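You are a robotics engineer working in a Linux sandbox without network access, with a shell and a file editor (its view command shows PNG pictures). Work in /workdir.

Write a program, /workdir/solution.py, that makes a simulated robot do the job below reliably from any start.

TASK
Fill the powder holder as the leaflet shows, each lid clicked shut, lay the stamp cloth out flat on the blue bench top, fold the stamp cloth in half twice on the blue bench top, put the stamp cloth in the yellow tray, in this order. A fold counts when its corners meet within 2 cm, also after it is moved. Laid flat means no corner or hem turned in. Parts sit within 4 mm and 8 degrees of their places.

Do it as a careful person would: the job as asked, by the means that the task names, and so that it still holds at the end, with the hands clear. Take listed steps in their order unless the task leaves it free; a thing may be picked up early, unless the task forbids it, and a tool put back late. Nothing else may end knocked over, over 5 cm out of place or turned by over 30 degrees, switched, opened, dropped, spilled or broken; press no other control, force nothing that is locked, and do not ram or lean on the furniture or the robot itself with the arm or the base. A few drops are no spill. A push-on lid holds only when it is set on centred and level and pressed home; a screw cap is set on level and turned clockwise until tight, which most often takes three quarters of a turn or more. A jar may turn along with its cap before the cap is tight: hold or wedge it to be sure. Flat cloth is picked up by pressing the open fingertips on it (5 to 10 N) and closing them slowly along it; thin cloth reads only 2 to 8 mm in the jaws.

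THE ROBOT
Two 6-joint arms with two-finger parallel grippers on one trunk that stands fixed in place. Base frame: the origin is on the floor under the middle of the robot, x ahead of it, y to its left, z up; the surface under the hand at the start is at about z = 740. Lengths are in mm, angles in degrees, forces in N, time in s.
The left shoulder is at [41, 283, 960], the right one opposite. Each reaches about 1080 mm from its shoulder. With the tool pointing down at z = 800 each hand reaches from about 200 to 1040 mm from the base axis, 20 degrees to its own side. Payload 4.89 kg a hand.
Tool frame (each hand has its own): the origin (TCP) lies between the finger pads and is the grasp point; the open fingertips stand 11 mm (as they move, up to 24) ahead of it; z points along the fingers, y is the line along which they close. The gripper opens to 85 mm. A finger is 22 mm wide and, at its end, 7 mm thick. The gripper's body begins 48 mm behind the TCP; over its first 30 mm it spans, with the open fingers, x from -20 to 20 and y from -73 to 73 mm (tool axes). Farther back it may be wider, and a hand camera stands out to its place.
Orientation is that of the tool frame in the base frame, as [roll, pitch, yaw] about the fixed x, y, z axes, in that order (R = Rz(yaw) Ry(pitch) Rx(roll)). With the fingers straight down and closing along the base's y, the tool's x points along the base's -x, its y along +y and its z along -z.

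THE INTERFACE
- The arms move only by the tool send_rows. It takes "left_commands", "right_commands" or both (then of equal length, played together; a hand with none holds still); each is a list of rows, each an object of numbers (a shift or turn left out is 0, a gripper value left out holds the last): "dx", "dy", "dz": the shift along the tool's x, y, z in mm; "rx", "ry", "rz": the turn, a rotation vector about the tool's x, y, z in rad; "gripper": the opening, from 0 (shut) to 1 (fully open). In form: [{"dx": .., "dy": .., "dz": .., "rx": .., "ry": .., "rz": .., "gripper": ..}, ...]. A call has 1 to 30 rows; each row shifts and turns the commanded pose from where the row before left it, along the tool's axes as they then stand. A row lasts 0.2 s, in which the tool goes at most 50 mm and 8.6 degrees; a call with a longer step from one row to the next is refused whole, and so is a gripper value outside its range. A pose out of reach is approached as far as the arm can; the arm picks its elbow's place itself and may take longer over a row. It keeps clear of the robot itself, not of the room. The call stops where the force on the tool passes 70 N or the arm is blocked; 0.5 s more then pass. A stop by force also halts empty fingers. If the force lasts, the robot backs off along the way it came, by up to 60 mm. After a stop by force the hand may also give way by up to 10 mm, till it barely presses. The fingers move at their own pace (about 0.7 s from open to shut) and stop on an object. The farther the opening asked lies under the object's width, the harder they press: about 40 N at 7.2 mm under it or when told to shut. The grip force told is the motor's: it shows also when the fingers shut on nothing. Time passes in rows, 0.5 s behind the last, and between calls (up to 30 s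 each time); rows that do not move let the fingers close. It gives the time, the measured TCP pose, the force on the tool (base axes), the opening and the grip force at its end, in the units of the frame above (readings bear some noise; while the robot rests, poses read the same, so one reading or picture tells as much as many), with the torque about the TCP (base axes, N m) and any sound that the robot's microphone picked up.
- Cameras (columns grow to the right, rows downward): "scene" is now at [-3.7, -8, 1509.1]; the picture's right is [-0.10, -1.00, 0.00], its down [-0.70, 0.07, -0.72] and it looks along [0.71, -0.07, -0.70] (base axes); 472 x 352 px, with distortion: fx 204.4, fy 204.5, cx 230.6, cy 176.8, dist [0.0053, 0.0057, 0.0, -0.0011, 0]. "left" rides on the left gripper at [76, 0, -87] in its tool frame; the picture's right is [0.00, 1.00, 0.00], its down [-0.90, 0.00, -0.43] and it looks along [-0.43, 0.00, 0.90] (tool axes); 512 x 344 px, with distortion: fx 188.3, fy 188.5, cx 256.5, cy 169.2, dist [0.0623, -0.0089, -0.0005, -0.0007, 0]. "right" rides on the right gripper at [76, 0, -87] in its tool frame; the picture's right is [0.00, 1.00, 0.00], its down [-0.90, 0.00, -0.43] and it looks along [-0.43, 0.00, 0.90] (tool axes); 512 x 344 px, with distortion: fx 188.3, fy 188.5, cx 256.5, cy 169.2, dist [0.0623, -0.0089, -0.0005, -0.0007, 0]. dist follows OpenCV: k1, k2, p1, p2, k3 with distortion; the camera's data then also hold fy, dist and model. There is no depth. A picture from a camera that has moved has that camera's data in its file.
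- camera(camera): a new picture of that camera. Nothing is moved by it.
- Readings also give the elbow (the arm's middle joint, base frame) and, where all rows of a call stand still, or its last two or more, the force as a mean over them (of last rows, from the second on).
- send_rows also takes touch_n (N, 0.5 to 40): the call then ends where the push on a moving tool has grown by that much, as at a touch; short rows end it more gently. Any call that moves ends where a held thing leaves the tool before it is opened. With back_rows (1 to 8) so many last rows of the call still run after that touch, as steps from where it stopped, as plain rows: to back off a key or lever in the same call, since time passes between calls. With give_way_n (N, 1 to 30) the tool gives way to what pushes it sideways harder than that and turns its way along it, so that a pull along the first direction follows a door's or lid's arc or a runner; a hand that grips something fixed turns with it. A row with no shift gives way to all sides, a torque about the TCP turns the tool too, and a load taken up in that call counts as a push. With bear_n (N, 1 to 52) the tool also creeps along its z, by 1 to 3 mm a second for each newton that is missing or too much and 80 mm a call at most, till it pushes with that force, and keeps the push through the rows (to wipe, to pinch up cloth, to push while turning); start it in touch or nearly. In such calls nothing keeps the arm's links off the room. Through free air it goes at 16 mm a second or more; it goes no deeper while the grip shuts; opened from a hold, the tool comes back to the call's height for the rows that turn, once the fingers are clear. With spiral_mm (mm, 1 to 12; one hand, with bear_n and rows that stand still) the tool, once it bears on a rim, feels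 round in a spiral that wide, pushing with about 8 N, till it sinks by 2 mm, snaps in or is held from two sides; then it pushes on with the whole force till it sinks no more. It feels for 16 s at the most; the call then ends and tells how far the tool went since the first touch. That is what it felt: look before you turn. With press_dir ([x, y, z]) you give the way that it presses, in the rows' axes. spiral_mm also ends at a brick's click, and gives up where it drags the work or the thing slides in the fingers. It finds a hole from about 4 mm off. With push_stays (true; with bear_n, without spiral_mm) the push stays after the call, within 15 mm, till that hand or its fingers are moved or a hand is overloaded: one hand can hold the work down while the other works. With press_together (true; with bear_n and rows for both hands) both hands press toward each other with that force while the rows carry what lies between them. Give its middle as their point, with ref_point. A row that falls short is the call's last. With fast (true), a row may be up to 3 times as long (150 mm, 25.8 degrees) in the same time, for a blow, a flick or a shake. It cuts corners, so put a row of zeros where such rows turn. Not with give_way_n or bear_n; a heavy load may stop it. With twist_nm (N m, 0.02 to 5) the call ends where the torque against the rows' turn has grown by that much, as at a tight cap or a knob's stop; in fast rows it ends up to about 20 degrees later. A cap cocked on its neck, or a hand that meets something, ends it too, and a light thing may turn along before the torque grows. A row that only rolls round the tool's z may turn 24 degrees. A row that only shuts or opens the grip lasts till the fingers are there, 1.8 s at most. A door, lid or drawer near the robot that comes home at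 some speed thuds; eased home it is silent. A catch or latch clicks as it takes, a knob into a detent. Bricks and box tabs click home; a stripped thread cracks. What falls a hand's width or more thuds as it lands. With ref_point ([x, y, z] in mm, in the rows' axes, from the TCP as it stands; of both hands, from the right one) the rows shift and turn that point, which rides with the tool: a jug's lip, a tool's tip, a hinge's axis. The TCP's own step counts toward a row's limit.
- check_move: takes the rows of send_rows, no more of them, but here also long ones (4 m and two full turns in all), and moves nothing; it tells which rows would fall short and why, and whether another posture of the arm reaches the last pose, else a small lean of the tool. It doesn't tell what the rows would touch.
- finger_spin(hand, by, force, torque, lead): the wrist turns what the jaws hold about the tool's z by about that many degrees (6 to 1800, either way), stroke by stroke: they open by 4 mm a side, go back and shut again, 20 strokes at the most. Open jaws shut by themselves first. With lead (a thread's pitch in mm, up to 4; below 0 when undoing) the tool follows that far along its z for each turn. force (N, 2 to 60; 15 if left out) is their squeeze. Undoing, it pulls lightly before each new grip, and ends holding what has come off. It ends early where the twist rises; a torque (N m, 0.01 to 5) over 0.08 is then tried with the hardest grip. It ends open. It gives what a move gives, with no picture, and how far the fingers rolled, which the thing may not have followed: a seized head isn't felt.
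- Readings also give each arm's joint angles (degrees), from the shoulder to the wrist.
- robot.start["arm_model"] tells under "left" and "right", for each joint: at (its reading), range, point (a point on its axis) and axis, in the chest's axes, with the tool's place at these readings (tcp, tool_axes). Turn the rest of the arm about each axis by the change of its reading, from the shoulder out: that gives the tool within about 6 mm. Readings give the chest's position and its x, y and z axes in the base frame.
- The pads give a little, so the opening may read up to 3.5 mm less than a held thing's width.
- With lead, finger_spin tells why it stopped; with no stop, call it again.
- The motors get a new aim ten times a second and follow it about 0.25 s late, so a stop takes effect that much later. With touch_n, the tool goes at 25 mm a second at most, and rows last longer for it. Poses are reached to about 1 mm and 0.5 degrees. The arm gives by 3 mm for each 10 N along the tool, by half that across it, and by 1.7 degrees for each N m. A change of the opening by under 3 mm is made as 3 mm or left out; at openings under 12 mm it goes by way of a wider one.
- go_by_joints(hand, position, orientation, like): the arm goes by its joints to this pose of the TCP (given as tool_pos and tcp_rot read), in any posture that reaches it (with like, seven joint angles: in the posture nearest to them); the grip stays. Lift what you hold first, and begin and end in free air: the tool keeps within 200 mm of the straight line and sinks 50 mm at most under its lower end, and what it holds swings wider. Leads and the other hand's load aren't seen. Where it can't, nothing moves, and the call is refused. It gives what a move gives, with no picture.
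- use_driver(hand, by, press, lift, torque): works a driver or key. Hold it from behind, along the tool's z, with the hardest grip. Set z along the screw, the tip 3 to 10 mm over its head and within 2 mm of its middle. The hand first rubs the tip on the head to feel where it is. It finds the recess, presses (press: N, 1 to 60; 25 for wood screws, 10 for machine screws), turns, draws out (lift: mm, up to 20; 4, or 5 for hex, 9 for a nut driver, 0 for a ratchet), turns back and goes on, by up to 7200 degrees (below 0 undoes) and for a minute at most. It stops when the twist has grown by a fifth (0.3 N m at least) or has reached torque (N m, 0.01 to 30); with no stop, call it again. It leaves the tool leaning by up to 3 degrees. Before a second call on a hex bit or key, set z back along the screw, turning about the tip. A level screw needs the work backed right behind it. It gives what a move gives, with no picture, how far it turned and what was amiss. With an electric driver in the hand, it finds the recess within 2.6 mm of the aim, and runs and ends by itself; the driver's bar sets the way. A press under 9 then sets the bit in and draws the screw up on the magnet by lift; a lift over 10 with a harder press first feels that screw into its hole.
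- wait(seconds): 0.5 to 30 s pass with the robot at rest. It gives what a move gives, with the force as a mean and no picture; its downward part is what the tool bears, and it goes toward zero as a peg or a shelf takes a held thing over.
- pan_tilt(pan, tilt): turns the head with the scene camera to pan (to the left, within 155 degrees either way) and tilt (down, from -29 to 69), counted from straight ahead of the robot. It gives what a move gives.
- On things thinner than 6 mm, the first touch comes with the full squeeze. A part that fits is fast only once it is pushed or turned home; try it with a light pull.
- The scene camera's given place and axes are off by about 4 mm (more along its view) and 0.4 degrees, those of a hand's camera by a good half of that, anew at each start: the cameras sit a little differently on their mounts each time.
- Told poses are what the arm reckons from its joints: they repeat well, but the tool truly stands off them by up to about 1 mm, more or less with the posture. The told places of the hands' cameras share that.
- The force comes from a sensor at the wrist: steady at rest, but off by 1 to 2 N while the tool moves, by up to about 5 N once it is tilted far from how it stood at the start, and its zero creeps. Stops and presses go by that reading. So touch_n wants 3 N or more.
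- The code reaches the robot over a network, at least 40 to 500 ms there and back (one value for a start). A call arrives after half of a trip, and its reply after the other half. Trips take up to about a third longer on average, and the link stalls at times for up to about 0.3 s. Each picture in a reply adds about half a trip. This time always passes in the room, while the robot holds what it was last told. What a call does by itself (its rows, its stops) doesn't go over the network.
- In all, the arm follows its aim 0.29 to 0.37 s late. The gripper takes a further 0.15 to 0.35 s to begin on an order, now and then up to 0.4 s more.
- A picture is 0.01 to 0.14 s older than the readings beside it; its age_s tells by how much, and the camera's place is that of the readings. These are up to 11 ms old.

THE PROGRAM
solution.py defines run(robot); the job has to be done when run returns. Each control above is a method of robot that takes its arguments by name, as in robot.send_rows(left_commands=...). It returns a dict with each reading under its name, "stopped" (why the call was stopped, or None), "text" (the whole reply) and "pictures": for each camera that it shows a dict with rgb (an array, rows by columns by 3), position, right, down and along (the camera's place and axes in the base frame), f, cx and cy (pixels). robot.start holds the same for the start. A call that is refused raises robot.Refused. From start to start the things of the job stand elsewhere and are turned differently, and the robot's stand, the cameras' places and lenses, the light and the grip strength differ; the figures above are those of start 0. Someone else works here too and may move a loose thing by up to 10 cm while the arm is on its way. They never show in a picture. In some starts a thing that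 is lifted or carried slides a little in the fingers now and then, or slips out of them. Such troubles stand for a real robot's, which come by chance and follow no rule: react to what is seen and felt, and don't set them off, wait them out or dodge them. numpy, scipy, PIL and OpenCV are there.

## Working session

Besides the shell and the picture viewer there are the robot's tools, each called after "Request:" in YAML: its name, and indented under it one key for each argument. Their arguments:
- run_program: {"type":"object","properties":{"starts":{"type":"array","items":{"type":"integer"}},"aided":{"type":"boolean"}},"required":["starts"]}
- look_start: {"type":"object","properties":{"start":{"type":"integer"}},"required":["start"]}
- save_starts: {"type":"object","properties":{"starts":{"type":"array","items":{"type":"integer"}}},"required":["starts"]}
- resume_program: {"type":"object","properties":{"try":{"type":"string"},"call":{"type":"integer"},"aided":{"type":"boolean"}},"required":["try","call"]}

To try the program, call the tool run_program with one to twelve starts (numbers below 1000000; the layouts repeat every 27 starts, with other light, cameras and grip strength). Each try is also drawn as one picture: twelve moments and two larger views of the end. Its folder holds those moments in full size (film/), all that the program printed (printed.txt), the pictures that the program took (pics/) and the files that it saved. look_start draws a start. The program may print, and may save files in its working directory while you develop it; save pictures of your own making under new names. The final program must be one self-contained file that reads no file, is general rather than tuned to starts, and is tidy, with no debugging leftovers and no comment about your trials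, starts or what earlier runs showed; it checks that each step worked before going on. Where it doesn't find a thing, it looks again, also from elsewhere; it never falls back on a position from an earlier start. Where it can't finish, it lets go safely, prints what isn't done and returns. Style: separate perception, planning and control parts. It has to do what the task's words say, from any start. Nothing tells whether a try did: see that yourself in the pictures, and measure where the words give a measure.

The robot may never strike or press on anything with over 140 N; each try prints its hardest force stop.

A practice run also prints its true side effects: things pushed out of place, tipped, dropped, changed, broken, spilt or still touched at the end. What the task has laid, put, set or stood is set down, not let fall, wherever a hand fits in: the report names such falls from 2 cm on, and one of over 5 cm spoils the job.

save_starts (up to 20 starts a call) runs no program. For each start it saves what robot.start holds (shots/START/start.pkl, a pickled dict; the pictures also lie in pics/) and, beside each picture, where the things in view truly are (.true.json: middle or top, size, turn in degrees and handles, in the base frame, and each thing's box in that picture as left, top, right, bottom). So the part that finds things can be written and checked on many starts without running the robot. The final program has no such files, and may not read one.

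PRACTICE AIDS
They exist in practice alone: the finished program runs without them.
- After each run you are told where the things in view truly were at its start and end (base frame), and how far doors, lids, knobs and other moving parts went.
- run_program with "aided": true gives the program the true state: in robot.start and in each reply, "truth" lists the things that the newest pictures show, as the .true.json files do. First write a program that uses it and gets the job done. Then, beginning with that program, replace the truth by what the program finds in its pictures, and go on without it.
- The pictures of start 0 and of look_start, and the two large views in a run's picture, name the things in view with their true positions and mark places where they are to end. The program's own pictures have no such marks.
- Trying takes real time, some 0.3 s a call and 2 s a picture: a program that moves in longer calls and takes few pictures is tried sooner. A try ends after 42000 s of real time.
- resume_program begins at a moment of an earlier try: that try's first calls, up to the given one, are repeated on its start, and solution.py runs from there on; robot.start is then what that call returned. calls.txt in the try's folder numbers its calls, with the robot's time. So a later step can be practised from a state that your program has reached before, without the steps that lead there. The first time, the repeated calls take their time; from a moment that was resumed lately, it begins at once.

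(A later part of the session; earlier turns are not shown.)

Request:
run_program:
  starts: [111,114,119,123,126,133,134,144,147,155,163,170]
  aided: true

```text
start 111: the program ran to its end; ended at 36 s after 32 calls; force stops 0; side effects: none; picture: runs/008_start111/film.png
truly, at the start (base frame, mm): powder holder middle [988.0, -119.0, 749.0], turned -109.0 degrees; champagne powder jar middle [879.0, 239.0, 757.0], turned 128.0 degrees; white powder jar middle [758.0, 338.0, 757.0], turned -137.0 degrees; teal powder jar middle [647.0, 134.0, 757.0], turned 59.0 degrees; ruby powder jar middle [745.0, 462.0, 757.0], turned 150.0 degrees; anti static dabber middle [818.0, 246.0, 776.0], turned -10.0 degrees; powder brush middle [890.0, 327.0, 776.0], turned -151.0 degrees; gold jar lid middle [666.0, 384.0, 746.0], turned -114.0 degrees; white jar lid middle [777.0, 105.0, 746.0], turned 163.0 degrees; teal jar lid middle [674.0, 243.0, 746.0], turned 117.0 degrees; red jar lid middle [746.0, 202.0, 746.0], turned -180.0 degrees; stamp cloth middle [724.0, -159.0, 755.0], its own corners [[732.0, -82.0, 742.0], [814.0, -104.0, 741.0], [791.0, -271.0, 746.0], [588.0, -231.0, 756.0]], 38% lying open; blue bench top top [869.0, -75.0, 740.0], turned -90.0 degrees; cloth tray top [786.0, -443.0, 744.0], turned -94.0 degrees
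truly, at the end (base frame, mm): powder holder middle [988.0, -119.0, 749.0], turned -109.0 degrees; champagne powder jar middle [879.0, 239.0, 757.0], turned 128.0 degrees; white powder jar middle [758.0, 338.0, 757.0], turned -137.0 degrees; teal powder jar middle [647.0, 134.0, 757.0], turned 59.0 degrees; ruby powder jar middle [745.0, 462.0, 757.0], turned 150.0 degrees; anti static dabber middle [818.0, 246.0, 776.0], turned -10.0 degrees; powder brush middle [890.0, 327.0, 776.0], turned -151.0 degrees; gold jar lid middle [666.0, 384.0, 746.0], turned -114.0 degrees; white jar lid middle [777.0, 105.0, 746.0], turned 163.0 degrees; teal jar lid middle [674.0, 243.0, 746.0], turned 117.0 degrees; red jar lid middle [746.0, 202.0, 746.0], turned -180.0 degrees; stamp cloth middle [724.0, -159.0, 755.0], its own corners [[732.0, -82.0, 742.0], [814.0, -104.0, 741.0], [791.0, -271.0, 746.0], [588.0, -231.0, 756.0]], 38% lying open; blue bench top top [869.0, -75.0, 740.0], turned -90.0 degrees; cloth tray top [786.0, -443.0, 744.0], turned -94.0 degrees; yellow tray middle [786.0, -443.0, 751.0], turned -94.0 degrees; powder leaflet middle [1036.0, 312.0, 873.0], turned -89.0 degrees

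start 114: the program ran to its end; ended at 35 s after 32 calls; force stops 0; side effects: none; picture: runs/008_start114/film.png
truly, at the start (base frame, mm): powder holder middle [974.0, -190.0, 749.0], turned -89.0 degrees; champagne powder jar middle [878.0, 164.0, 757.0], turned -16.0 degrees; white powder jar middle [751.0, -45.0, 757.0], turned 5.0 degrees; teal powder jar middle [1055.0, -98.0, 757.0], turned -94.0 degrees; ruby powder jar middle [738.0, 349.0, 757.0], turned -57.0 degrees; anti static dabber middle [706.0, 99.0, 776.0], turned -170.0 degrees; powder brush middle [822.0, 43.0, 776.0], turned 48.0 degrees; gold jar lid middle [851.0, -67.0, 746.0], turned 97.0 degrees; white jar lid middle [848.0, 255.0, 746.0], turned 45.0 degrees; teal jar lid middle [699.0, 161.0, 746.0], turned 180.0 degrees; red jar lid middle [872.0, 341.0, 746.0], turned -154.0 degrees; stamp cloth middle [795.0, -267.0, 755.0], its own corners [[800.0, -186.0, 743.0], [870.0, -228.0, 741.0], [846.0, -378.0, 741.0], [680.0, -355.0, 741.0]], 36% lying open; blue bench top top [919.0, -175.0, 740.0], turned -90.0 degrees; cloth tray top [891.0, -510.0, 744.0], turned -82.0 degrees
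truly, at the end (base frame, mm): powder holder middle [974.0, -190.0, 749.0], turned -89.0 degrees; champagne powder jar middle [878.0, 164.0, 757.0], turned -16.0 degrees; white powder jar middle [751.0, -45.0, 757.0], turned 5.0 degrees; teal powder jar middle [1055.0, -98.0, 757.0], turned -94.0 degrees; ruby powder jar middle [738.0, 349.0, 757.0], turned -57.0 degrees; anti static dabber middle [706.0, 99.0, 776.0], turned -170.0 degrees; powder brush middle [822.0, 43.0, 776.0], turned 48.0 degrees; gold jar lid middle [851.0, -67.0, 746.0], turned 97.0 degrees; white jar lid middle [848.0, 255.0, 746.0], turned 45.0 degrees; teal jar lid middle [699.0, 161.0, 746.0], turned 180.0 degrees; red jar lid middle [872.0, 341.0, 746.0], turned -154.0 degrees; stamp cloth middle [795.0, -267.0, 755.0], its own corners [[800.0, -186.0, 743.0], [870.0, -228.0, 741.0], [846.0, -378.0, 741.0], [680.0, -355.0, 741.0]], 36% lying open; blue bench top top [919.0, -175.0, 740.0], turned -90.0 degrees; cloth tray top [891.0, -510.0, 744.0], turned -82.0 degrees; yellow tray middle [891.0, -510.0, 751.0], turned -82.0 degrees

start 119: the program ran to its end; ended at 45 s after 35 calls; force stops 0; side effects: none; picture: runs/008_start119/film.png
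truly, at the start (base frame, mm): powder holder middle [1024.0, -37.0, 749.0], turned 179.0 degrees; champagne powder jar middle [795.0, -18.0, 757.0], turned -29.0 degrees; white powder jar middle [927.0, 177.0, 757.0], turned -79.0 degrees; teal powder jar middle [929.0, 303.0, 757.0], turned -49.0 degrees; ruby powder jar middle [692.0, 157.0, 757.0], turned -89.0 degrees; anti static dabber middle [735.0, -17.0, 776.0], turned 45.0 degrees; powder brush middle [893.0, 74.0, 776.0], turned -155.0 degrees; gold jar lid middle [741.0, 394.0, 746.0], turned 107.0 degrees; white jar lid middle [822.0, 121.0, 746.0], turned -25.0 degrees; teal jar lid middle [736.0, 92.0, 746.0], turned 0.0 degrees; red jar lid middle [793.0, 221.0, 746.0], turned 140.0 degrees; stamp cloth middle [796.0, -160.0, 756.0], its own corners [[808.0, -85.0, 751.0], [873.0, -129.0, 741.0], [845.0, -279.0, 741.0], [665.0, -187.0, 741.0]], 34% lying open; blue bench top top [919.0, -125.0, 740.0], turned -90.0 degrees; cloth tray top [811.0, -435.0, 744.0], turned -113.0 degrees; yellow tray middle [811.0, -435.0, 751.0], turned -113.0 degrees
truly, at the end (base frame, mm): powder holder middle [1024.0, -37.0, 749.0], turned 179.0 degrees; champagne powder jar middle [795.0, -18.0, 757.0], turned -29.0 degrees; white powder jar middle [927.0, 177.0, 757.0], turned -79.0 degrees; ruby powder jar middle [692.0, 157.0, 757.0], turned -89.0 degrees; anti static dabber middle [735.0, -17.0, 776.0], turned 45.0 degrees; powder brush middle [893.0, 74.0, 776.0], turned -155.0 degrees; white jar lid middle [822.0, 121.0, 746.0], turned -25.0 degrees; teal jar lid middle [736.0, 92.0, 746.0], turned 0.0 degrees; red jar lid middle [793.0, 221.0, 746.0], turned 140.0 degrees; stamp cloth middle [796.0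, -160.0, 756.0], its own corners [[808.0, -85.0, 751.0], [873.0, -129.0, 741.0], [845.0, -279.0, 741.0], [665.0, -187.0, 741.0]], 34% lying open; blue bench top top [919.0, -125.0, 740.0], turned -90.0 degrees; cloth tray top [811.0, -435.0, 744.0], turned -113.0 degrees; yellow tray middle [811.0, -435.0, 751.0], turned -113.0 degrees; powder leaflet middle [1089.0, 270.0, 873.0], turned -90.0 degrees

start 123: the program ran to its end; ended at 46 s after 37 calls; force stops 0; side effects: none; picture: runs/008_start123/film.png
truly, at the start (base frame, mm): powder holder middle [1035.0, -285.0, 749.0], turned 94.0 degrees; champagne powder jar middle [717.0, -60.0, 757.0], turned 95.0 degrees; white powder jar middle [632.0, 241.0, 757.0], turned -76.0 degrees; teal powder jar middle [753.0, 250.0, 757.0], turned 99.0 degrees; ruby powder jar middle [667.0, 385.0, 757.0], turned 162.0 degrees; anti static dabber middle [882.0, -157.0, 776.0], turned 108.0 degrees; powder brush middle [814.0, 13.0, 776.0], turned 62.0 degrees; gold jar lid middle [777.0, 345.0, 746.0], turned 119.0 degrees; white jar lid middle [711.0, 11.0, 746.0], turned 48.0 degrees; teal jar lid middle [757.0, 130.0, 746.0], turned -11.0 degrees; red jar lid middle [822.0, 188.0, 746.0], turned 94.0 degrees; stamp cloth middle [748.0, -210.0, 756.0], its own corners [[760.0, -141.0, 743.0], [822.0, -178.0, 741.0], [801.0, -337.0, 752.0], [634.0, -233.0, 741.0]], 34% lying open; blue bench top top [869.0, -175.0, 740.0], turned -90.0 degrees; cloth tray top [751.0, -545.0, 744.0], turned -75.0 degrees; yellow tray middle [751.0, -545.0, 751.0], turned -75.0 degrees; powder leaflet middle [1026.0, 203.0, 873.0], turned -91.0 degrees
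truly, at the end (base frame, mm): powder holder middle [1035.0, -285.0, 749.0], turned 94.0 degrees; champagne powder jar middle [717.0, -60.0, 757.0], turned 95.0 degrees; white powder jar middle [632.0, 241.0, 757.0], turned -76.0 degrees; teal powder jar middle [753.0, 250.0, 757.0], turned 99.0 degrees; ruby powder jar middle [667.0, 385.0, 757.0], turned 162.0 degrees; anti static dabber middle [882.0, -157.0, 776.0], turned 108.0 degrees; powder brush middle [814.0, 13.0, 776.0], turned 62.0 degrees; gold jar lid middle [777.0, 345.0, 746.0], turned 119.0 degrees; white jar lid middle [711.0, 11.0, 746.0], turned 48.0 degrees; teal jar lid middle [757.0, 130.0, 746.0], turned -11.0 degrees; red jar lid middle [822.0, 188.0, 746.0], turned 94.0 degrees; stamp cloth middle [748.0, -210.0, 756.0], its own corners [[760.0, -141.0, 743.0], [822.0, -178.0, 741.0], [801.0, -337.0, 752.0], [634.0, -233.0, 741.0]], 34% lying open; blue bench top top [869.0, -175.0, 740.0], turned -90.0 degrees; powder leaflet middle [1026.0, 203.0, 873.0], turned -91.0 degrees

start 126: the program ran to its end; ended at 45 s after 37 calls; force stops 0; side effects: none; picture: runs/008_start126/film.png
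truly, at the start (base frame, mm): powder holder middle [951.0, -117.0, 749.0], turned -84.0 degrees; champagne powder jar middle [834.0, 448.0, 757.0], turned 158.0 degrees; white powder jar middle [713.0, 354.0, 757.0], turned -110.0 degrees; teal powder jar middle [796.0, 339.0, 757.0], turned -136.0 degrees; ruby powder jar middle [824.0, 105.0, 757.0], turned 176.0 degrees; anti static dabber middle [872.0, 243.0, 776.0], turned -109.0 degrees; powder brush middle [640.0, 351.0, 776.0], turned 102.0 degrees; gold jar lid middle [669.0, 37.0, 746.0], turned 113.0 degrees; white jar lid middle [644.0, 222.0, 746.0], turned 153.0 degrees; teal jar lid middle [663.0, 474.0, 746.0], turned -169.0 degrees; red jar lid middle [759.0, 158.0, 746.0], turned 103.0 degrees; stamp cloth middle [728.0, -161.0, 755.0], its own corners [[739.0, -93.0, 744.0], [807.0, -127.0, 741.0], [793.0, -271.0, 759.0], [675.0, -147.0, 757.0]], 26% lying open; blue bench top top [869.0, -75.0, 740.0], turned -90.0 degrees; cloth tray top [894.0, -432.0, 744.0], turned -97.0 degrees; yellow tray middle [894.0, -432.0, 751.0], turned -97.0 degrees
truly, at the end (base frame, mm): powder holder middle [951.0, -117.0, 749.0], turned -84.0 degrees; champagne powder jar middle [834.0, 448.0, 757.0], turned 158.0 degrees; ruby powder jar middle [824.0, 105.0, 757.0], turned 176.0 degrees; gold jar lid middle [669.0, 37.0, 746.0], turned 113.0 degrees; teal jar lid middle [663.0, 474.0, 746.0], turned -169.0 degrees; red jar lid middle [759.0, 158.0, 746.0], turned 103.0 degrees; stamp cloth middle [728.0, -161.0, 755.0], its own corners [[739.0, -93.0, 744.0], [807.0, -127.0, 741.0], [793.0, -271.0, 759.0], [675.0, -147.0, 757.0]], 26% lying open; blue bench top top [869.0, -75.0, 740.0], turned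 -90.0 degrees; cloth tray top [894.0, -432.0, 744.0], turned -97.0 degrees; yellow tray middle [894.0, -432.0, 751.0], turned -97.0 degrees; powder leaflet middle [1043.0, 301.0, 873.0], turned -90.0 degrees

start 133: the program ran to its end; ended at 33 s after 33 calls; force stops 0; side effects: none; picture: runs/008_start133/film.png
truly, at the start (base frame, mm): powder holder middle [775.0, 97.0, 749.0], turned -1.0 degrees; champagne powder jar middle [844.0, 472.0, 757.0], turned 156.0 degrees; white powder jar middle [724.0, 408.0, 757.0], turned 5.0 degrees; teal powder jar middle [754.0, 215.0, 757.0], turned 6.0 degrees; ruby powder jar middle [754.0, 522.0, 757.0], turned -87.0 degrees; anti static dabber middle [1010.0, 14.0, 776.0], turned 83.0 degrees; powder brush middle [938.0, -33.0, 776.0], turned -147.0 degrees; gold jar lid middle [656.0, 327.0, 746.0], turned -62.0 degrees; white jar lid middle [859.0, 392.0, 746.0], turned 47.0 degrees; teal jar lid middle [758.0, 304.0, 746.0], turned 108.0 degrees; red jar lid middle [886.0, 196.0, 746.0], turned 44.0 degrees; stamp cloth middle [748.0, -60.0, 756.0], its own corners [[760.0, 9.0, 743.0], [822.0, -28.0, 741.0], [801.0, -187.0, 752.0], [634.0, -83.0, 741.0]], 34% lying open; blue bench top top [869.0, -25.0, 740.0], turned -90.0 degrees; cloth tray top [807.0, -367.0, 744.0], turned -89.0 degrees; yellow tray middle [807.0, -367.0, 751.0], turned -89.0 degrees
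truly, at the end (base frame, mm): powder holder middle [775.0, 97.0, 749.0], turned -1.0 degrees; teal powder jar middle [754.0, 215.0, 757.0], turned 6.0 degrees; anti static dabber middle [1010.0, 14.0, 776.0], turned 83.0 degrees; powder brush middle [938.0, -33.0, 776.0], turned -147.0 degrees; gold jar lid middle [656.0, 327.0, 746.0], turned -62.0 degrees; white jar lid middle [859.0, 392.0, 746.0], turned 47.0 degrees; teal jar lid middle [758.0, 304.0, 746.0], turned 108.0 degrees; red jar lid middle [886.0, 196.0, 746.0], turned 44.0 degrees; stamp cloth middle [748.0, -60.0, 756.0], its own corners [[760.0, 9.0, 743.0], [822.0, -28.0, 741.0], [801.0, -187.0, 752.0], [634.0, -83.0, 741.0]], 34% lying open; blue bench top top [869.0, -25.0, 740.0], turned -90.0 degrees; cloth tray top [807.0, -367.0, 744.0], turned -89.0 degrees; yellow tray middle [807.0, -367.0, 751.0], turned -89.0 degrees; powder leaflet middle [1039.0, 370.0, 873.0], turned -90.0 degrees

start 134: the program ran to its end; ended at 54 s after 39 calls; force stops 0; side effects: none; picture: runs/008_start134/film.png
truly, at the start (base frame, mm): powder holder middle [986.0, -57.0, 749.0], turned 136.0 degrees; champagne powder jar middle [925.0, 138.0, 757.0], turned -15.0 degrees; white powder jar middle [746.0, 112.0, 757.0], turned 152.0 degrees; teal powder jar middle [784.0, 344.0, 757.0], turned -12.0 degrees; ruby powder jar middle [738.0, 188.0, 757.0], turned -66.0 degrees; anti static dabber middle [905.0, 504.0, 776.0], turned 97.0 degrees; powder brush middle [690.0, 448.0, 776.0], turned 81.0 degrees; gold jar lid middle [654.0, 307.0, 746.0], turned -43.0 degrees; white jar lid middle [662.0, 150.0, 746.0], turned 158.0 degrees; teal jar lid middle [730.0, 524.0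, 746.0], turned 152.0 degrees; red jar lid middle [823.0, 422.0, 746.0], turned -171.0 degrees; stamp cloth middle [748.0, -10.0, 756.0], its own corners [[760.0, 59.0, 743.0], [822.0, 22.0, 741.0], [801.0, -137.0, 752.0], [634.0, -33.0, 741.0]], 34% lying open; blue bench top top [869.0, 25.0, 740.0], turned -90.0 degrees; cloth tray top [744.0, -343.0, 744.0], turned -81.0 degrees; yellow tray middle [744.0, -343.0, 751.0], turned -81.0 degrees
truly, at the end (base frame, mm): powder holder middle [986.0, -57.0, 749.0], turned 136.0 degrees; champagne powder jar middle [925.0, 138.0, 757.0], turned -15.0 degrees; white powder jar middle [746.0, 112.0, 757.0], turned 152.0 degrees; ruby powder jar middle [738.0, 188.0, 757.0], turned -66.0 degrees; white jar lid middle [662.0, 150.0, 746.0], turned 158.0 degrees; stamp cloth middle [748.0, -10.0, 756.0], its own corners [[760.0, 59.0, 743.0], [822.0, 22.0, 741.0], [801.0, -137.0, 752.0], [634.0, -33.0, 741.0]], 34% lying open; blue bench top top [869.0, 25.0, 740.0], turned -90.0 degrees; cloth tray top [744.0, -343.0, 744.0], turned -81.0 degrees; yellow tray middle [744.0, -343.0, 751.0], turned -81.0 degrees

start 144: the program ran to its end; ended at 47 s after 35 calls; force stops 0; side effects: none; picture: runs/008_start144/film.png
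truly, at the start (base frame, mm): powder holder middle [964.0, -106.0, 749.0], turned -58.0 degrees; champagne powder jar middle [743.0, 95.0, 757.0], turned -179.0 degrees; white powder jar middle [895.0, 278.0, 757.0], turned 80.0 degrees; teal powder jar middle [821.0, 375.0, 757.0], turned -28.0 degrees; ruby powder jar middle [677.0, 421.0, 757.0], turned -160.0 degrees; anti static dabber middle [867.0, 215.0, 776.0], turned 82.0 degrees; powder brush middle [783.0, 205.0, 776.0], turned 48.0 degrees; gold jar lid middle [720.0, 185.0, 746.0], turned 172.0 degrees; white jar lid middle [716.0, 30.0, 746.0], turned -173.0 degrees; teal jar lid middle [752.0, 278.0, 746.0], turned -34.0 degrees; red jar lid middle [832.0, 121.0, 746.0], turned 157.0 degrees; stamp cloth middle [748.0, -110.0, 756.0], its own corners [[760.0, -41.0, 743.0], [822.0, -78.0, 741.0], [801.0, -237.0, 752.0], [634.0, -133.0, 741.0]], 34% lying open; blue bench top top [869.0, -75.0, 740.0], turned -90.0 degrees; cloth tray top [833.0, -423.0, 744.0], turned -110.0 degrees
truly, at the end (base frame, mm): powder holder middle [964.0, -106.0, 749.0], turned -58.0 degrees; champagne powder jar middle [743.0, 95.0, 757.0], turned -179.0 degrees; white powder jar middle [895.0, 278.0, 757.0], turned 80.0 degrees; teal powder jar middle [821.0, 375.0, 757.0], turned -28.0 degrees; ruby powder jar middle [677.0, 421.0, 757.0], turned -160.0 degrees; anti static dabber middle [867.0, 215.0, 776.0], turned 82.0 degrees; powder brush middle [783.0, 205.0, 776.0], turned 48.0 degrees; gold jar lid middle [720.0, 185.0, 746.0], turned 172.0 degrees; white jar lid middle [716.0, 30.0, 746.0], turned -173.0 degrees; teal jar lid middle [752.0, 278.0, 746.0], turned -34.0 degrees; red jar lid middle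 [832.0, 121.0, 746.0], turned 157.0 degrees; stamp cloth middle [748.0, -110.0, 756.0], its own corners [[760.0, -41.0, 743.0], [822.0, -78.0, 741.0], [801.0, -237.0, 752.0], [634.0, -133.0, 741.0]], 34% lying open; blue bench top top [869.0, -75.0, 740.0], turned -90.0 degrees; cloth tray top [833.0, -423.0, 744.0], turned -110.0 degrees; yellow tray middle [833.0, -423.0, 751.0], turned -110.0 degrees; powder leaflet middle [1040.0, 302.0, 873.0], turned -89.0 degrees

start 147: the program ran to its end; ended at 45 s after 38 calls; force stops 0; side effects: none; picture: runs/008_start147/film.png
truly, at the start (base frame, mm): powder holder middle [1042.0, -156.0, 749.0], turned 89.0 degrees; champagne powder jar middle [773.0, 110.0, 757.0], turned -142.0 degrees; white powder jar middle [830.0, 235.0, 757.0], turned 158.0 degrees; teal powder jar middle [914.0, 10.0, 757.0], turned -21.0 degrees; ruby powder jar middle [687.0, 60.0, 757.0], turned -12.0 degrees; anti static dabber middle [774.0, 39.0, 776.0], turned 45.0 degrees; powder brush middle [707.0, 306.0, 776.0], turned -161.0 degrees; gold jar lid middle [703.0, 208.0, 746.0], turned 36.0 degrees; white jar lid middle [861.0, 335.0, 746.0], turned -109.0 degrees; teal jar lid middle [795.0, 329.0, 746.0], turned -1.0 degrees; red jar lid middle [878.0, 117.0, 746.0], turned 52.0 degrees; stamp cloth middle [735.0, -97.0, 758.0], its own corners [[744.0, -26.0, 741.0], [809.0, -65.0, 741.0], [793.0, -212.0, 741.0], [618.0, -136.0, 741.0]], 33% lying open; blue bench top top [869.0, -75.0, 740.0], turned -90.0 degrees; cloth tray top [779.0, -365.0, 744.0], turned -101.0 degrees; yellow tray middle [779.0, -365.0, 751.0], turned -101.0 degrees
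truly, at the end (base frame, mm): powder holder middle [1042.0, -156.0, 749.0], turned 89.0 degrees; champagne powder jar middle [773.0, 110.0, 757.0], turned -142.0 degrees; white powder jar middle [830.0, 235.0, 757.0], turned 158.0 degrees; teal powder jar middle [914.0, 10.0, 757.0], turned -21.0 degrees; ruby powder jar middle [687.0, 60.0, 757.0], turned -12.0 degrees; anti static dabber middle [774.0, 39.0, 776.0], turned 45.0 degrees; gold jar lid middle [703.0, 208.0, 746.0], turned 36.0 degrees; white jar lid middle [861.0, 335.0, 746.0], turned -109.0 degrees; teal jar lid middle [795.0, 329.0, 746.0], turned -1.0 degrees; red jar lid middle [878.0, 117.0, 746.0], turned 52.0 degrees; stamp cloth middle [735.0, -97.0, 758.0], its own corners [[744.0, -26.0, 741.0], [809.0, -65.0, 741.0], [793.0, -212.0, 741.0], [618.0, -136.0, 741.0]], 33% lying open; blue bench top top [869.0, -75.0, 740.0], turned -90.0 degrees; cloth tray top [779.0, -365.0, 744.0], turned -101.0 degrees; yellow tray middle [779.0, -365.0, 751.0], turned -101.0 degrees; powder leaflet middle [1039.0, 320.0, 873.0], turned -90.0 degrees

start 155: the program ran to its end; ended at 49 s after 36 calls; force stops 0; side effects: none; picture: runs/008_start155/film.png
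truly, at the start (base frame, mm): powder holder middle [978.0, -131.0, 749.0], turned 81.0 degrees; champagne powder jar middle [799.0, 416.0, 757.0], turned 55.0 degrees; white powder jar middle [761.0, 38.0, 757.0], turned 56.0 degrees; teal powder jar middle [859.0, 79.0, 757.0], turned 22.0 degrees; ruby powder jar middle [791.0, 324.0, 757.0], turned 11.0 degrees; anti static dabber middle [804.0, 133.0, 776.0], turned 85.0 degrees; powder brush middle [853.0, 272.0, 776.0], turned 137.0 degrees; gold jar lid middle [696.0, 201.0, 746.0], turned 166.0 degrees; white jar lid middle [727.0, 408.0, 746.0], turned 101.0 degrees; teal jar lid middle [667.0, 107.0, 746.0], turned -48.0 degrees; red jar lid middle [813.0, 191.0, 746.0], turned 8.0 degrees; stamp cloth middle [748.0, -110.0, 756.0], its own corners [[760.0, -41.0, 743.0], [822.0, -78.0, 741.0], [801.0, -237.0, 752.0], [634.0, -133.0, 741.0]], 34% lying open; blue bench top top [869.0, -75.0, 740.0], turned -90.0 degrees; cloth tray top [760.0, -362.0, 744.0], turned -81.0 degrees; yellow tray middle [760.0, -362.0, 751.0], turned -81.0 degrees
truly, at the end (base frame, mm): powder holder middle [978.0, -131.0, 749.0], turned 81.0 degrees; white powder jar middle [761.0, 38.0, 757.0], turned 56.0 degrees; teal powder jar middle [859.0, 79.0, 757.0], turned 22.0 degrees; anti static dabber middle [804.0, 133.0, 776.0], turned 85.0 degrees; powder brush middle [853.0, 272.0, 776.0], turned 137.0 degrees; gold jar lid middle [696.0, 201.0, 746.0], turned 166.0 degrees; teal jar lid middle [667.0, 107.0, 746.0], turned -48.0 degrees; red jar lid middle [813.0, 191.0, 746.0], turned 8.0 degrees; stamp cloth middle [748.0, -110.0, 756.0], its own corners [[760.0, -41.0, 743.0], [822.0, -78.0, 741.0], [801.0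, -237.0, 752.0], [634.0, -133.0, 741.0]], 34% lying open; blue bench top top [869.0, -75.0, 740.0], turned -90.0 degrees; cloth tray top [760.0, -362.0, 744.0], turned -81.0 degrees; yellow tray middle [760.0, -362.0, 751.0], turned -81.0 degrees; powder leaflet middle [1039.0, 320.0, 873.0], turned -90.0 degrees

start 163: the program ran to its end; ended at 41 s after 33 calls; force stops 0; side effects: none; picture: runs/008_start163/film.png
truly, at the start (base frame, mm): powder holder middle [940.0, -97.0, 749.0], turned -86.0 degrees; champagne powder jar middle [805.0, 61.0, 757.0], turned -83.0 degrees; white powder jar middle [741.0, 266.0, 757.0], turned 2.0 degrees; teal powder jar middle [637.0, -1.0, 757.0], turned -8.0 degrees; ruby powder jar middle [654.0, 269.0, 757.0], turned 154.0 degrees; anti static dabber middle [897.0, 417.0, 776.0], turned 131.0 degrees; powder brush middle [730.0, 103.0, 776.0], turned 90.0 degrees; gold jar lid middle [879.0, 214.0, 746.0], turned 72.0 degrees; white jar lid middle [833.0, 303.0, 746.0], turned -144.0 degrees; teal jar lid middle [627.0, 414.0, 746.0], turned -121.0 degrees; red jar lid middle [705.0, 383.0, 746.0], turned 11.0 degrees; stamp cloth middle [742.0, -139.0, 752.0], its own corners [[759.0, -54.0, 741.0], [819.0, -97.0, 741.0], [806.0, -270.0, 741.0], [609.0, -161.0, 741.0]], 46% lying open; blue bench top top [869.0, -75.0, 740.0], turned -90.0 degrees; cloth tray top [787.0, -451.0, 744.0], turned -113.0 degrees; yellow tray middle [787.0, -451.0, 751.0], turned -113.0 degrees
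truly, at the end (base frame, mm): powder holder middle [940.0, -97.0, 749.0], turned -86.0 degrees; champagne powder jar middle [805.0, 61.0, 757.0], turned -83.0 degrees; white powder jar middle [741.0, 266.0, 757.0], turned 2.0 degrees; teal powder jar middle [637.0, -1.0, 757.0], turned -8.0 degrees; ruby powder jar middle [654.0, 269.0, 757.0], turned 154.0 degrees; anti static dabber middle [897.0, 417.0, 776.0], turned 131.0 degrees; powder brush middle [730.0, 103.0, 776.0], turned 90.0 degrees; gold jar lid middle [879.0, 214.0, 746.0], turned 72.0 degrees; white jar lid middle [833.0, 303.0, 746.0], turned -144.0 degrees; teal jar lid middle [627.0, 414.0, 746.0], turned -121.0 degrees; red jar lid middle [705.0, 383.0, 746.0], turned 11.0 degrees; stamp cloth middle [742.0, -139.0, 752.0], its own corners [[759.0, -54.0, 741.0], [819.0, -97.0, 741.0], [806.0, -270.0, 741.0], [609.0, -161.0, 741.0]], 46% lying open; blue bench top top [869.0, -75.0, 740.0], turned -90.0 degrees; cloth tray top [787.0, -451.0, 744.0], turned -113.0 degrees; yellow tray middle [787.0, -451.0, 751.0], turned -113.0 degrees; powder leaflet middle [1036.0, 316.0, 873.0], turned -88.0 degrees

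start 170: the program ran to its end; ended at 52 s after 39 calls; force stops 0; side effects: none; picture: runs/008_start170/film.png
truly, at the start (base frame, mm): powder holder middle [970.0, -98.0, 749.0], turned -76.0 degrees; champagne powder jar middle [852.0, 65.0, 757.0], turned -7.0 degrees; white powder jar middle [880.0, 365.0, 757.0], turned -24.0 degrees; teal powder jar middle [807.0, 415.0, 757.0], turned 24.0 degrees; ruby powder jar middle [882.0, 197.0, 757.0], turned 45.0 degrees; anti static dabber middle [815.0, 306.0, 776.0], turned -5.0 degrees; powder brush middle [672.0, 116.0, 776.0], turned 96.0 degrees; gold jar lid middle [758.0, 41.0, 746.0], turned 44.0 degrees; white jar lid middle [643.0, 436.0, 746.0], turned -102.0 degrees; teal jar lid middle [780.0, 244.0, 746.0], turned -105.0 degrees; red jar lid middle [752.0, 155.0, 746.0], turned -26.0 degrees; stamp cloth middle [737.0, -120.0, 758.0], its own corners [[743.0, -47.0, 741.0], [810.0, -88.0, 741.0], [792.0, -234.0, 755.0], [613.0, -163.0, 765.0]], 30% lying open; blue bench top top [869.0, -75.0, 740.0], turned -90.0 degrees
truly, at the end (base frame, mm): powder holder middle [970.0, -98.0, 749.0], turned -76.0 degrees; champagne powder jar middle [852.0, 65.0, 757.0], turned -7.0 degrees; white powder jar middle [880.0, 365.0, 757.0], turned -24.0 degrees; teal powder jar middle [807.0, 415.0, 757.0], turned 24.0 degrees; powder brush middle [672.0, 116.0, 776.0], turned 96.0 degrees; gold jar lid middle [758.0, 41.0, 746.0], turned 44.0 degrees; white jar lid middle [643.0, 436.0, 746.0], turned -102.0 degrees; red jar lid middle [752.0, 155.0, 746.0], turned -26.0 degrees; stamp cloth middle [737.0, -120.0, 758.0], its own corners [[743.0, -47.0, 741.0], [810.0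, -88.0, 741.0], [792.0, -234.0, 755.0], [613.0, -163.0, 765.0]], 30% lying open; blue bench top top [869.0, -75.0, 740.0], turned -90.0 degrees; cloth tray top [891.0, -410.0, 744.0], turned -101.0 degrees; yellow tray middle [891.0, -410.0, 751.0], turned -101.0 degrees; powder leaflet middle [1039.0, 320.0, 873.0], turned -90.0 degrees
```

```bash
cd /workdir; for R in runs/008*; do echo $R $(cut -c1-200 $R/log.txt); done
```

```text
runs/008_start111 TROUBLE ['left hand out of reach, approached as far as the arm can: row 5 (row 5: joint 3 at its end (1 is at the shoulder); short by 21.0 mm and 15.0 degrees)'] TROUBLE ['right hand out of reach, approached as far as the arm can: row 7 (row 7: the arm would meet the other arm; short by 9.0 mm and 1.0 degrees)'] 36.0 115.88246989250183
runs/008_start114 TROUBLE ['left hand out of reach, approached as far as the arm can: row 6 (row 6: joint 3 at its end (1 is at the shoulder); short by 16.0 mm and 11.0 degrees)'] 34.8 117.20418691635132
runs/008_start119 44.6 140.20909428596497
runs/008_start123 46.1 148.3971540927887
runs/008_start126 TROUBLE ['left hand out of reach, approached as far as the arm can: row 6 (row 6: joint 3 at its end (1 is at the shoulder); short by 18.0 mm and 11.0 degrees)'] TROUBLE ['right hand out of reach, approached as far as the arm can: row 6 (row 6: the arm would meet the other arm; short by 23.0 mm and 3.0 degrees)'] 44.5 145.9624752998352
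runs/008_start133 33.4 113.6707284450531
runs/008_start134 TROUBLE ['right hand out of reach, approached as far as the arm can: row 5 (row 5: joint 3 at its end (1 is at the shoulder); short by 3.0 mm and 3.0 degrees)'] TROUBLE ['left hand out of reach, approached as far as the arm can: row 12 (row 12: the arm would meet the other arm; short by 29.0 mm and 1.0 degrees)'] 53.6 171.52720260620117
runs/008_start144 46.1 142.9219777584076
runs/008_start147 TROUBLE ['right hand out of reach, approached as far as the arm can: row 7 (row 7: joint 3 at its end (1 is at the shoulder); short by 13.0 mm and 11.0 degrees)'] TROUBLE ['left hand out of reach, approached as far as the arm can: row 12 (row 12: the arm would meet the other arm; short by 16.0 mm and 1.0 degrees)'] 44.4 143.5462040901184
runs/008_start155 48.7 150.59620881080627
runs/008_start163 41.2 128.91991567611694
runs/008_start170 TROUBLE ['left hand out of reach, approached as far as the arm can: row 5 (row 5: joint 3 at its end (1 is at the shoulder); short by 5.0 mm and 4.0 degrees)'] TROUBLE ['right hand out of reach, approached as far as the arm can: row 6 (row 6: the arm would meet the other arm; short by 4.0 mm and 0.0 degrees)'] 51.6 163.0049605369568
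```

```bash
cd /workdir && ls && cat src/a_geometry.py && cat dev/body0.py
```

```text
dev
pics
runs
shots
solution.py
src
start0
tmp
import cv2
import numpy as np
from scipy import ndimage
from scipy.spatial.transform import Rotation

# ======================================================================================
# Geometry. A pose is [x, y, z, yaw, lean, cant]: at zero angles the fingers point down
# and close along y, with the camera on the robot's side; a negative lean swings the
# fingertips toward the camera's side.
# ======================================================================================

HANDS = ('left', 'right')
SIDE = {'left': 1.0, 'right': -1.0}
UP = np.array([0.0, 0.0, 1.0])
FINGERS_DOWN = np.diag([-1.0, 1.0, -1.0])
OPEN = 85.0


def unit(v):
    return np.asarray(v, float) / max(np.linalg.norm(v), 1e-9)


def wrap(degrees):
    return (degrees + 180.0) % 360.0 - 180.0


def heading(degrees):
    a = np.radians(degrees)
    return np.stack([np.cos(a), np.sin(a)], -1)


def bearing(v):
    v = np.asarray(v)
    return np.degrees(np.arctan2(v[..., 1], v[..., 0]))


def left_of(v):
    return np.stack([-v[..., 1], v[..., 0]], -1)


def at_height(xy, z):
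    xy = np.asarray(xy, float)[..., :2]
    return np.concatenate([xy, np.broadcast_to(np.asarray(z, float)[..., None], xy.shape[:-1] + (1,))], -1)


def axes_of(pose):
    """The tool's axes (as columns) for one pose or an array of poses."""
    angles = np.asarray(pose, float)[..., 3:] * [1, -1, 1]
    turned = Rotation.from_euler('ZYX', angles.reshape(-1, 3), degrees=True).as_matrix()
    return (turned @ FINGERS_DOWN).reshape(angles.shape[:-1] + (3, 3))


def pose_from(position, axes):
    angles = Rotation.from_matrix(axes @ FINGERS_DOWN).as_euler('ZYX', degrees=True)
    return np.concatenate([position, angles * [1, -1, 1]])


def pose_with(local, world, yaw, lean=0.0, cant=0.0):
    """The pose that brings the tool's point `local` to the point `world`."""
    angles = np.stack(np.broadcast_arrays(yaw, lean, cant), -1).astype(float)
    axes = axes_of(np.concatenate([np.zeros_like(angles), angles], -1))
    position = world - (axes @ np.asarray(local, float)[..., None])[..., 0]
    return np.concatenate(np.broadcast_arrays(position, angles), -1)


def shifted(pose, dx=0.0, dy=0.0, dz=0.0):
    return np.asarray(pose, float) + [dx, dy, dz, 0, 0, 0]


def tip_ahead(opening):
    """How far the fingertips stand ahead of the TCP."""
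    return float(np.interp(opening, [0, 15, 30, 45, 60, 72, 85], [23.9, 24.1, 23.2, 21.6, 18.6, 15.3, 10.7]))


def arm_posture(hand, pose):
    """Stretch of the arm (mm), roll of its last joint, bearing of its plane, and its two wrist points."""
    pose = np.asarray(pose, float)
    axes = axes_of(pose)
    shoulder = np.array([60.0, 420.0 * SIDE[hand], 960.0])
    outer = pose[..., :3] - 242.0 * axes[..., 2]
    span = outer - shoulder
    aside = np.arcsin(np.minimum(1.0, 134.0 / np.hypot(span[..., 0], span[..., 1])))
    plane = bearing(span) + SIDE[hand] * np.degrees(aside)
    link = np.cross(axes[..., 2], at_height(heading(plane + 90), 0.0))
    link /= np.linalg.norm(link, axis=-1, keepdims=True)
    inner = outer - 100.0 * link
    ahead = ((inner - shoulder)[..., :2] * heading(plane)).sum(-1)
    roll = np.degrees(np.arctan2((np.cross(link, axes[..., 0]) * axes[..., 2]).sum(-1),
                                 -(link * axes[..., 0]).sum(-1)))
    return np.hypot(ahead, inner[..., 2] - shoulder[2]), roll, plane, inner, outer


def unwound(hand, pose):
    """The same pose, its yaw counted so that going between two such poses keeps the roll in range."""
    pose = np.array(pose, float)
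    _, roll, plane, _, _ = arm_posture(hand, pose)
    pose[..., 3] = roll + plane + wrap(pose[..., 3] - roll - plane)
    return pose


def within_reach(hand, pose, spare=0.0):
    stretch, roll, _, _, _ = arm_posture(hand, pose)
    return (stretch < 808.0 - spare) & (np.abs(roll) < 170.0 - spare / 3)
import time
T0 = time.time()
def log(*a):
    with open('log.txt','a') as f: print(*a,file=f)
class Body:
    def __init__(self, robot):
        self.robot = robot; self.state = robot.start
    def pose(self, hand):
        axes = Rotation.from_euler('xyz', self.state[hand + '_tcp_rot'], degrees=True).as_matrix()
        return unwound(hand, pose_from(self.state[hand + '_tool_pos'], axes))
    def go(self, paths, grip=None, step=45.0, swing=8.0, **options):
        tracks = {h: np.vstack([self.pose(h), unwound(h, np.atleast_2d(p))]) for h, p in paths.items()}
        legs = [np.diff(t, axis=0) for t in tracks.values()]
        counts = np.ceil(np.max([np.maximum(np.linalg.norm(d[:, :3], axis=1) / step, np.linalg.norm(d[:, 3:], axis=1) / swing) for d in legs], 0)).astype(int).clip(1)
        rows = {}
        for h, t in tracks.items():
            poses = np.vstack([t[0]] + [np.linspace(a, b, n + 1)[1:] for a, b, n in zip(t, t[1:], counts)])
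            axes = axes_of(poses)
            shifts = np.einsum('nji,nj->ni', axes[:-1], np.diff(poses[:, :3], axis=0))
            turns = Rotation.from_matrix(axes[:-1].transpose(0, 2, 1) @ axes[1:]).as_rotvec()
            rows[h] = [dict(zip(('dx', 'dy', 'dz', 'rx', 'ry', 'rz'), r)) for r in np.hstack([shifts, turns]).tolist()]
            if grip is not None: rows[h][0]['gripper'] = grip / OPEN
        if swing > 8.5: options['fast'] = True
        for k in range(0, counts.sum(), 30):
            self.state = self.robot.send_rows(**{h + '_commands': r[k:k + 30] for h, r in rows.items()}, **options)
            if self.state['stopped'] or 'out of reach' in self.state['text']: log('TROUBLE', [l for l in self.state['text'].split('\n') if 'reach' in l or 'stop' in l]); break
    def shot(self, cam, tag):
        r = self.robot.camera(camera=cam); p = r['pictures'][cam]
        self.shots.append(dict(tag=tag, cam=cam, pic=p, state={k: v for k, v in r.items() if k != 'pictures'}))
```

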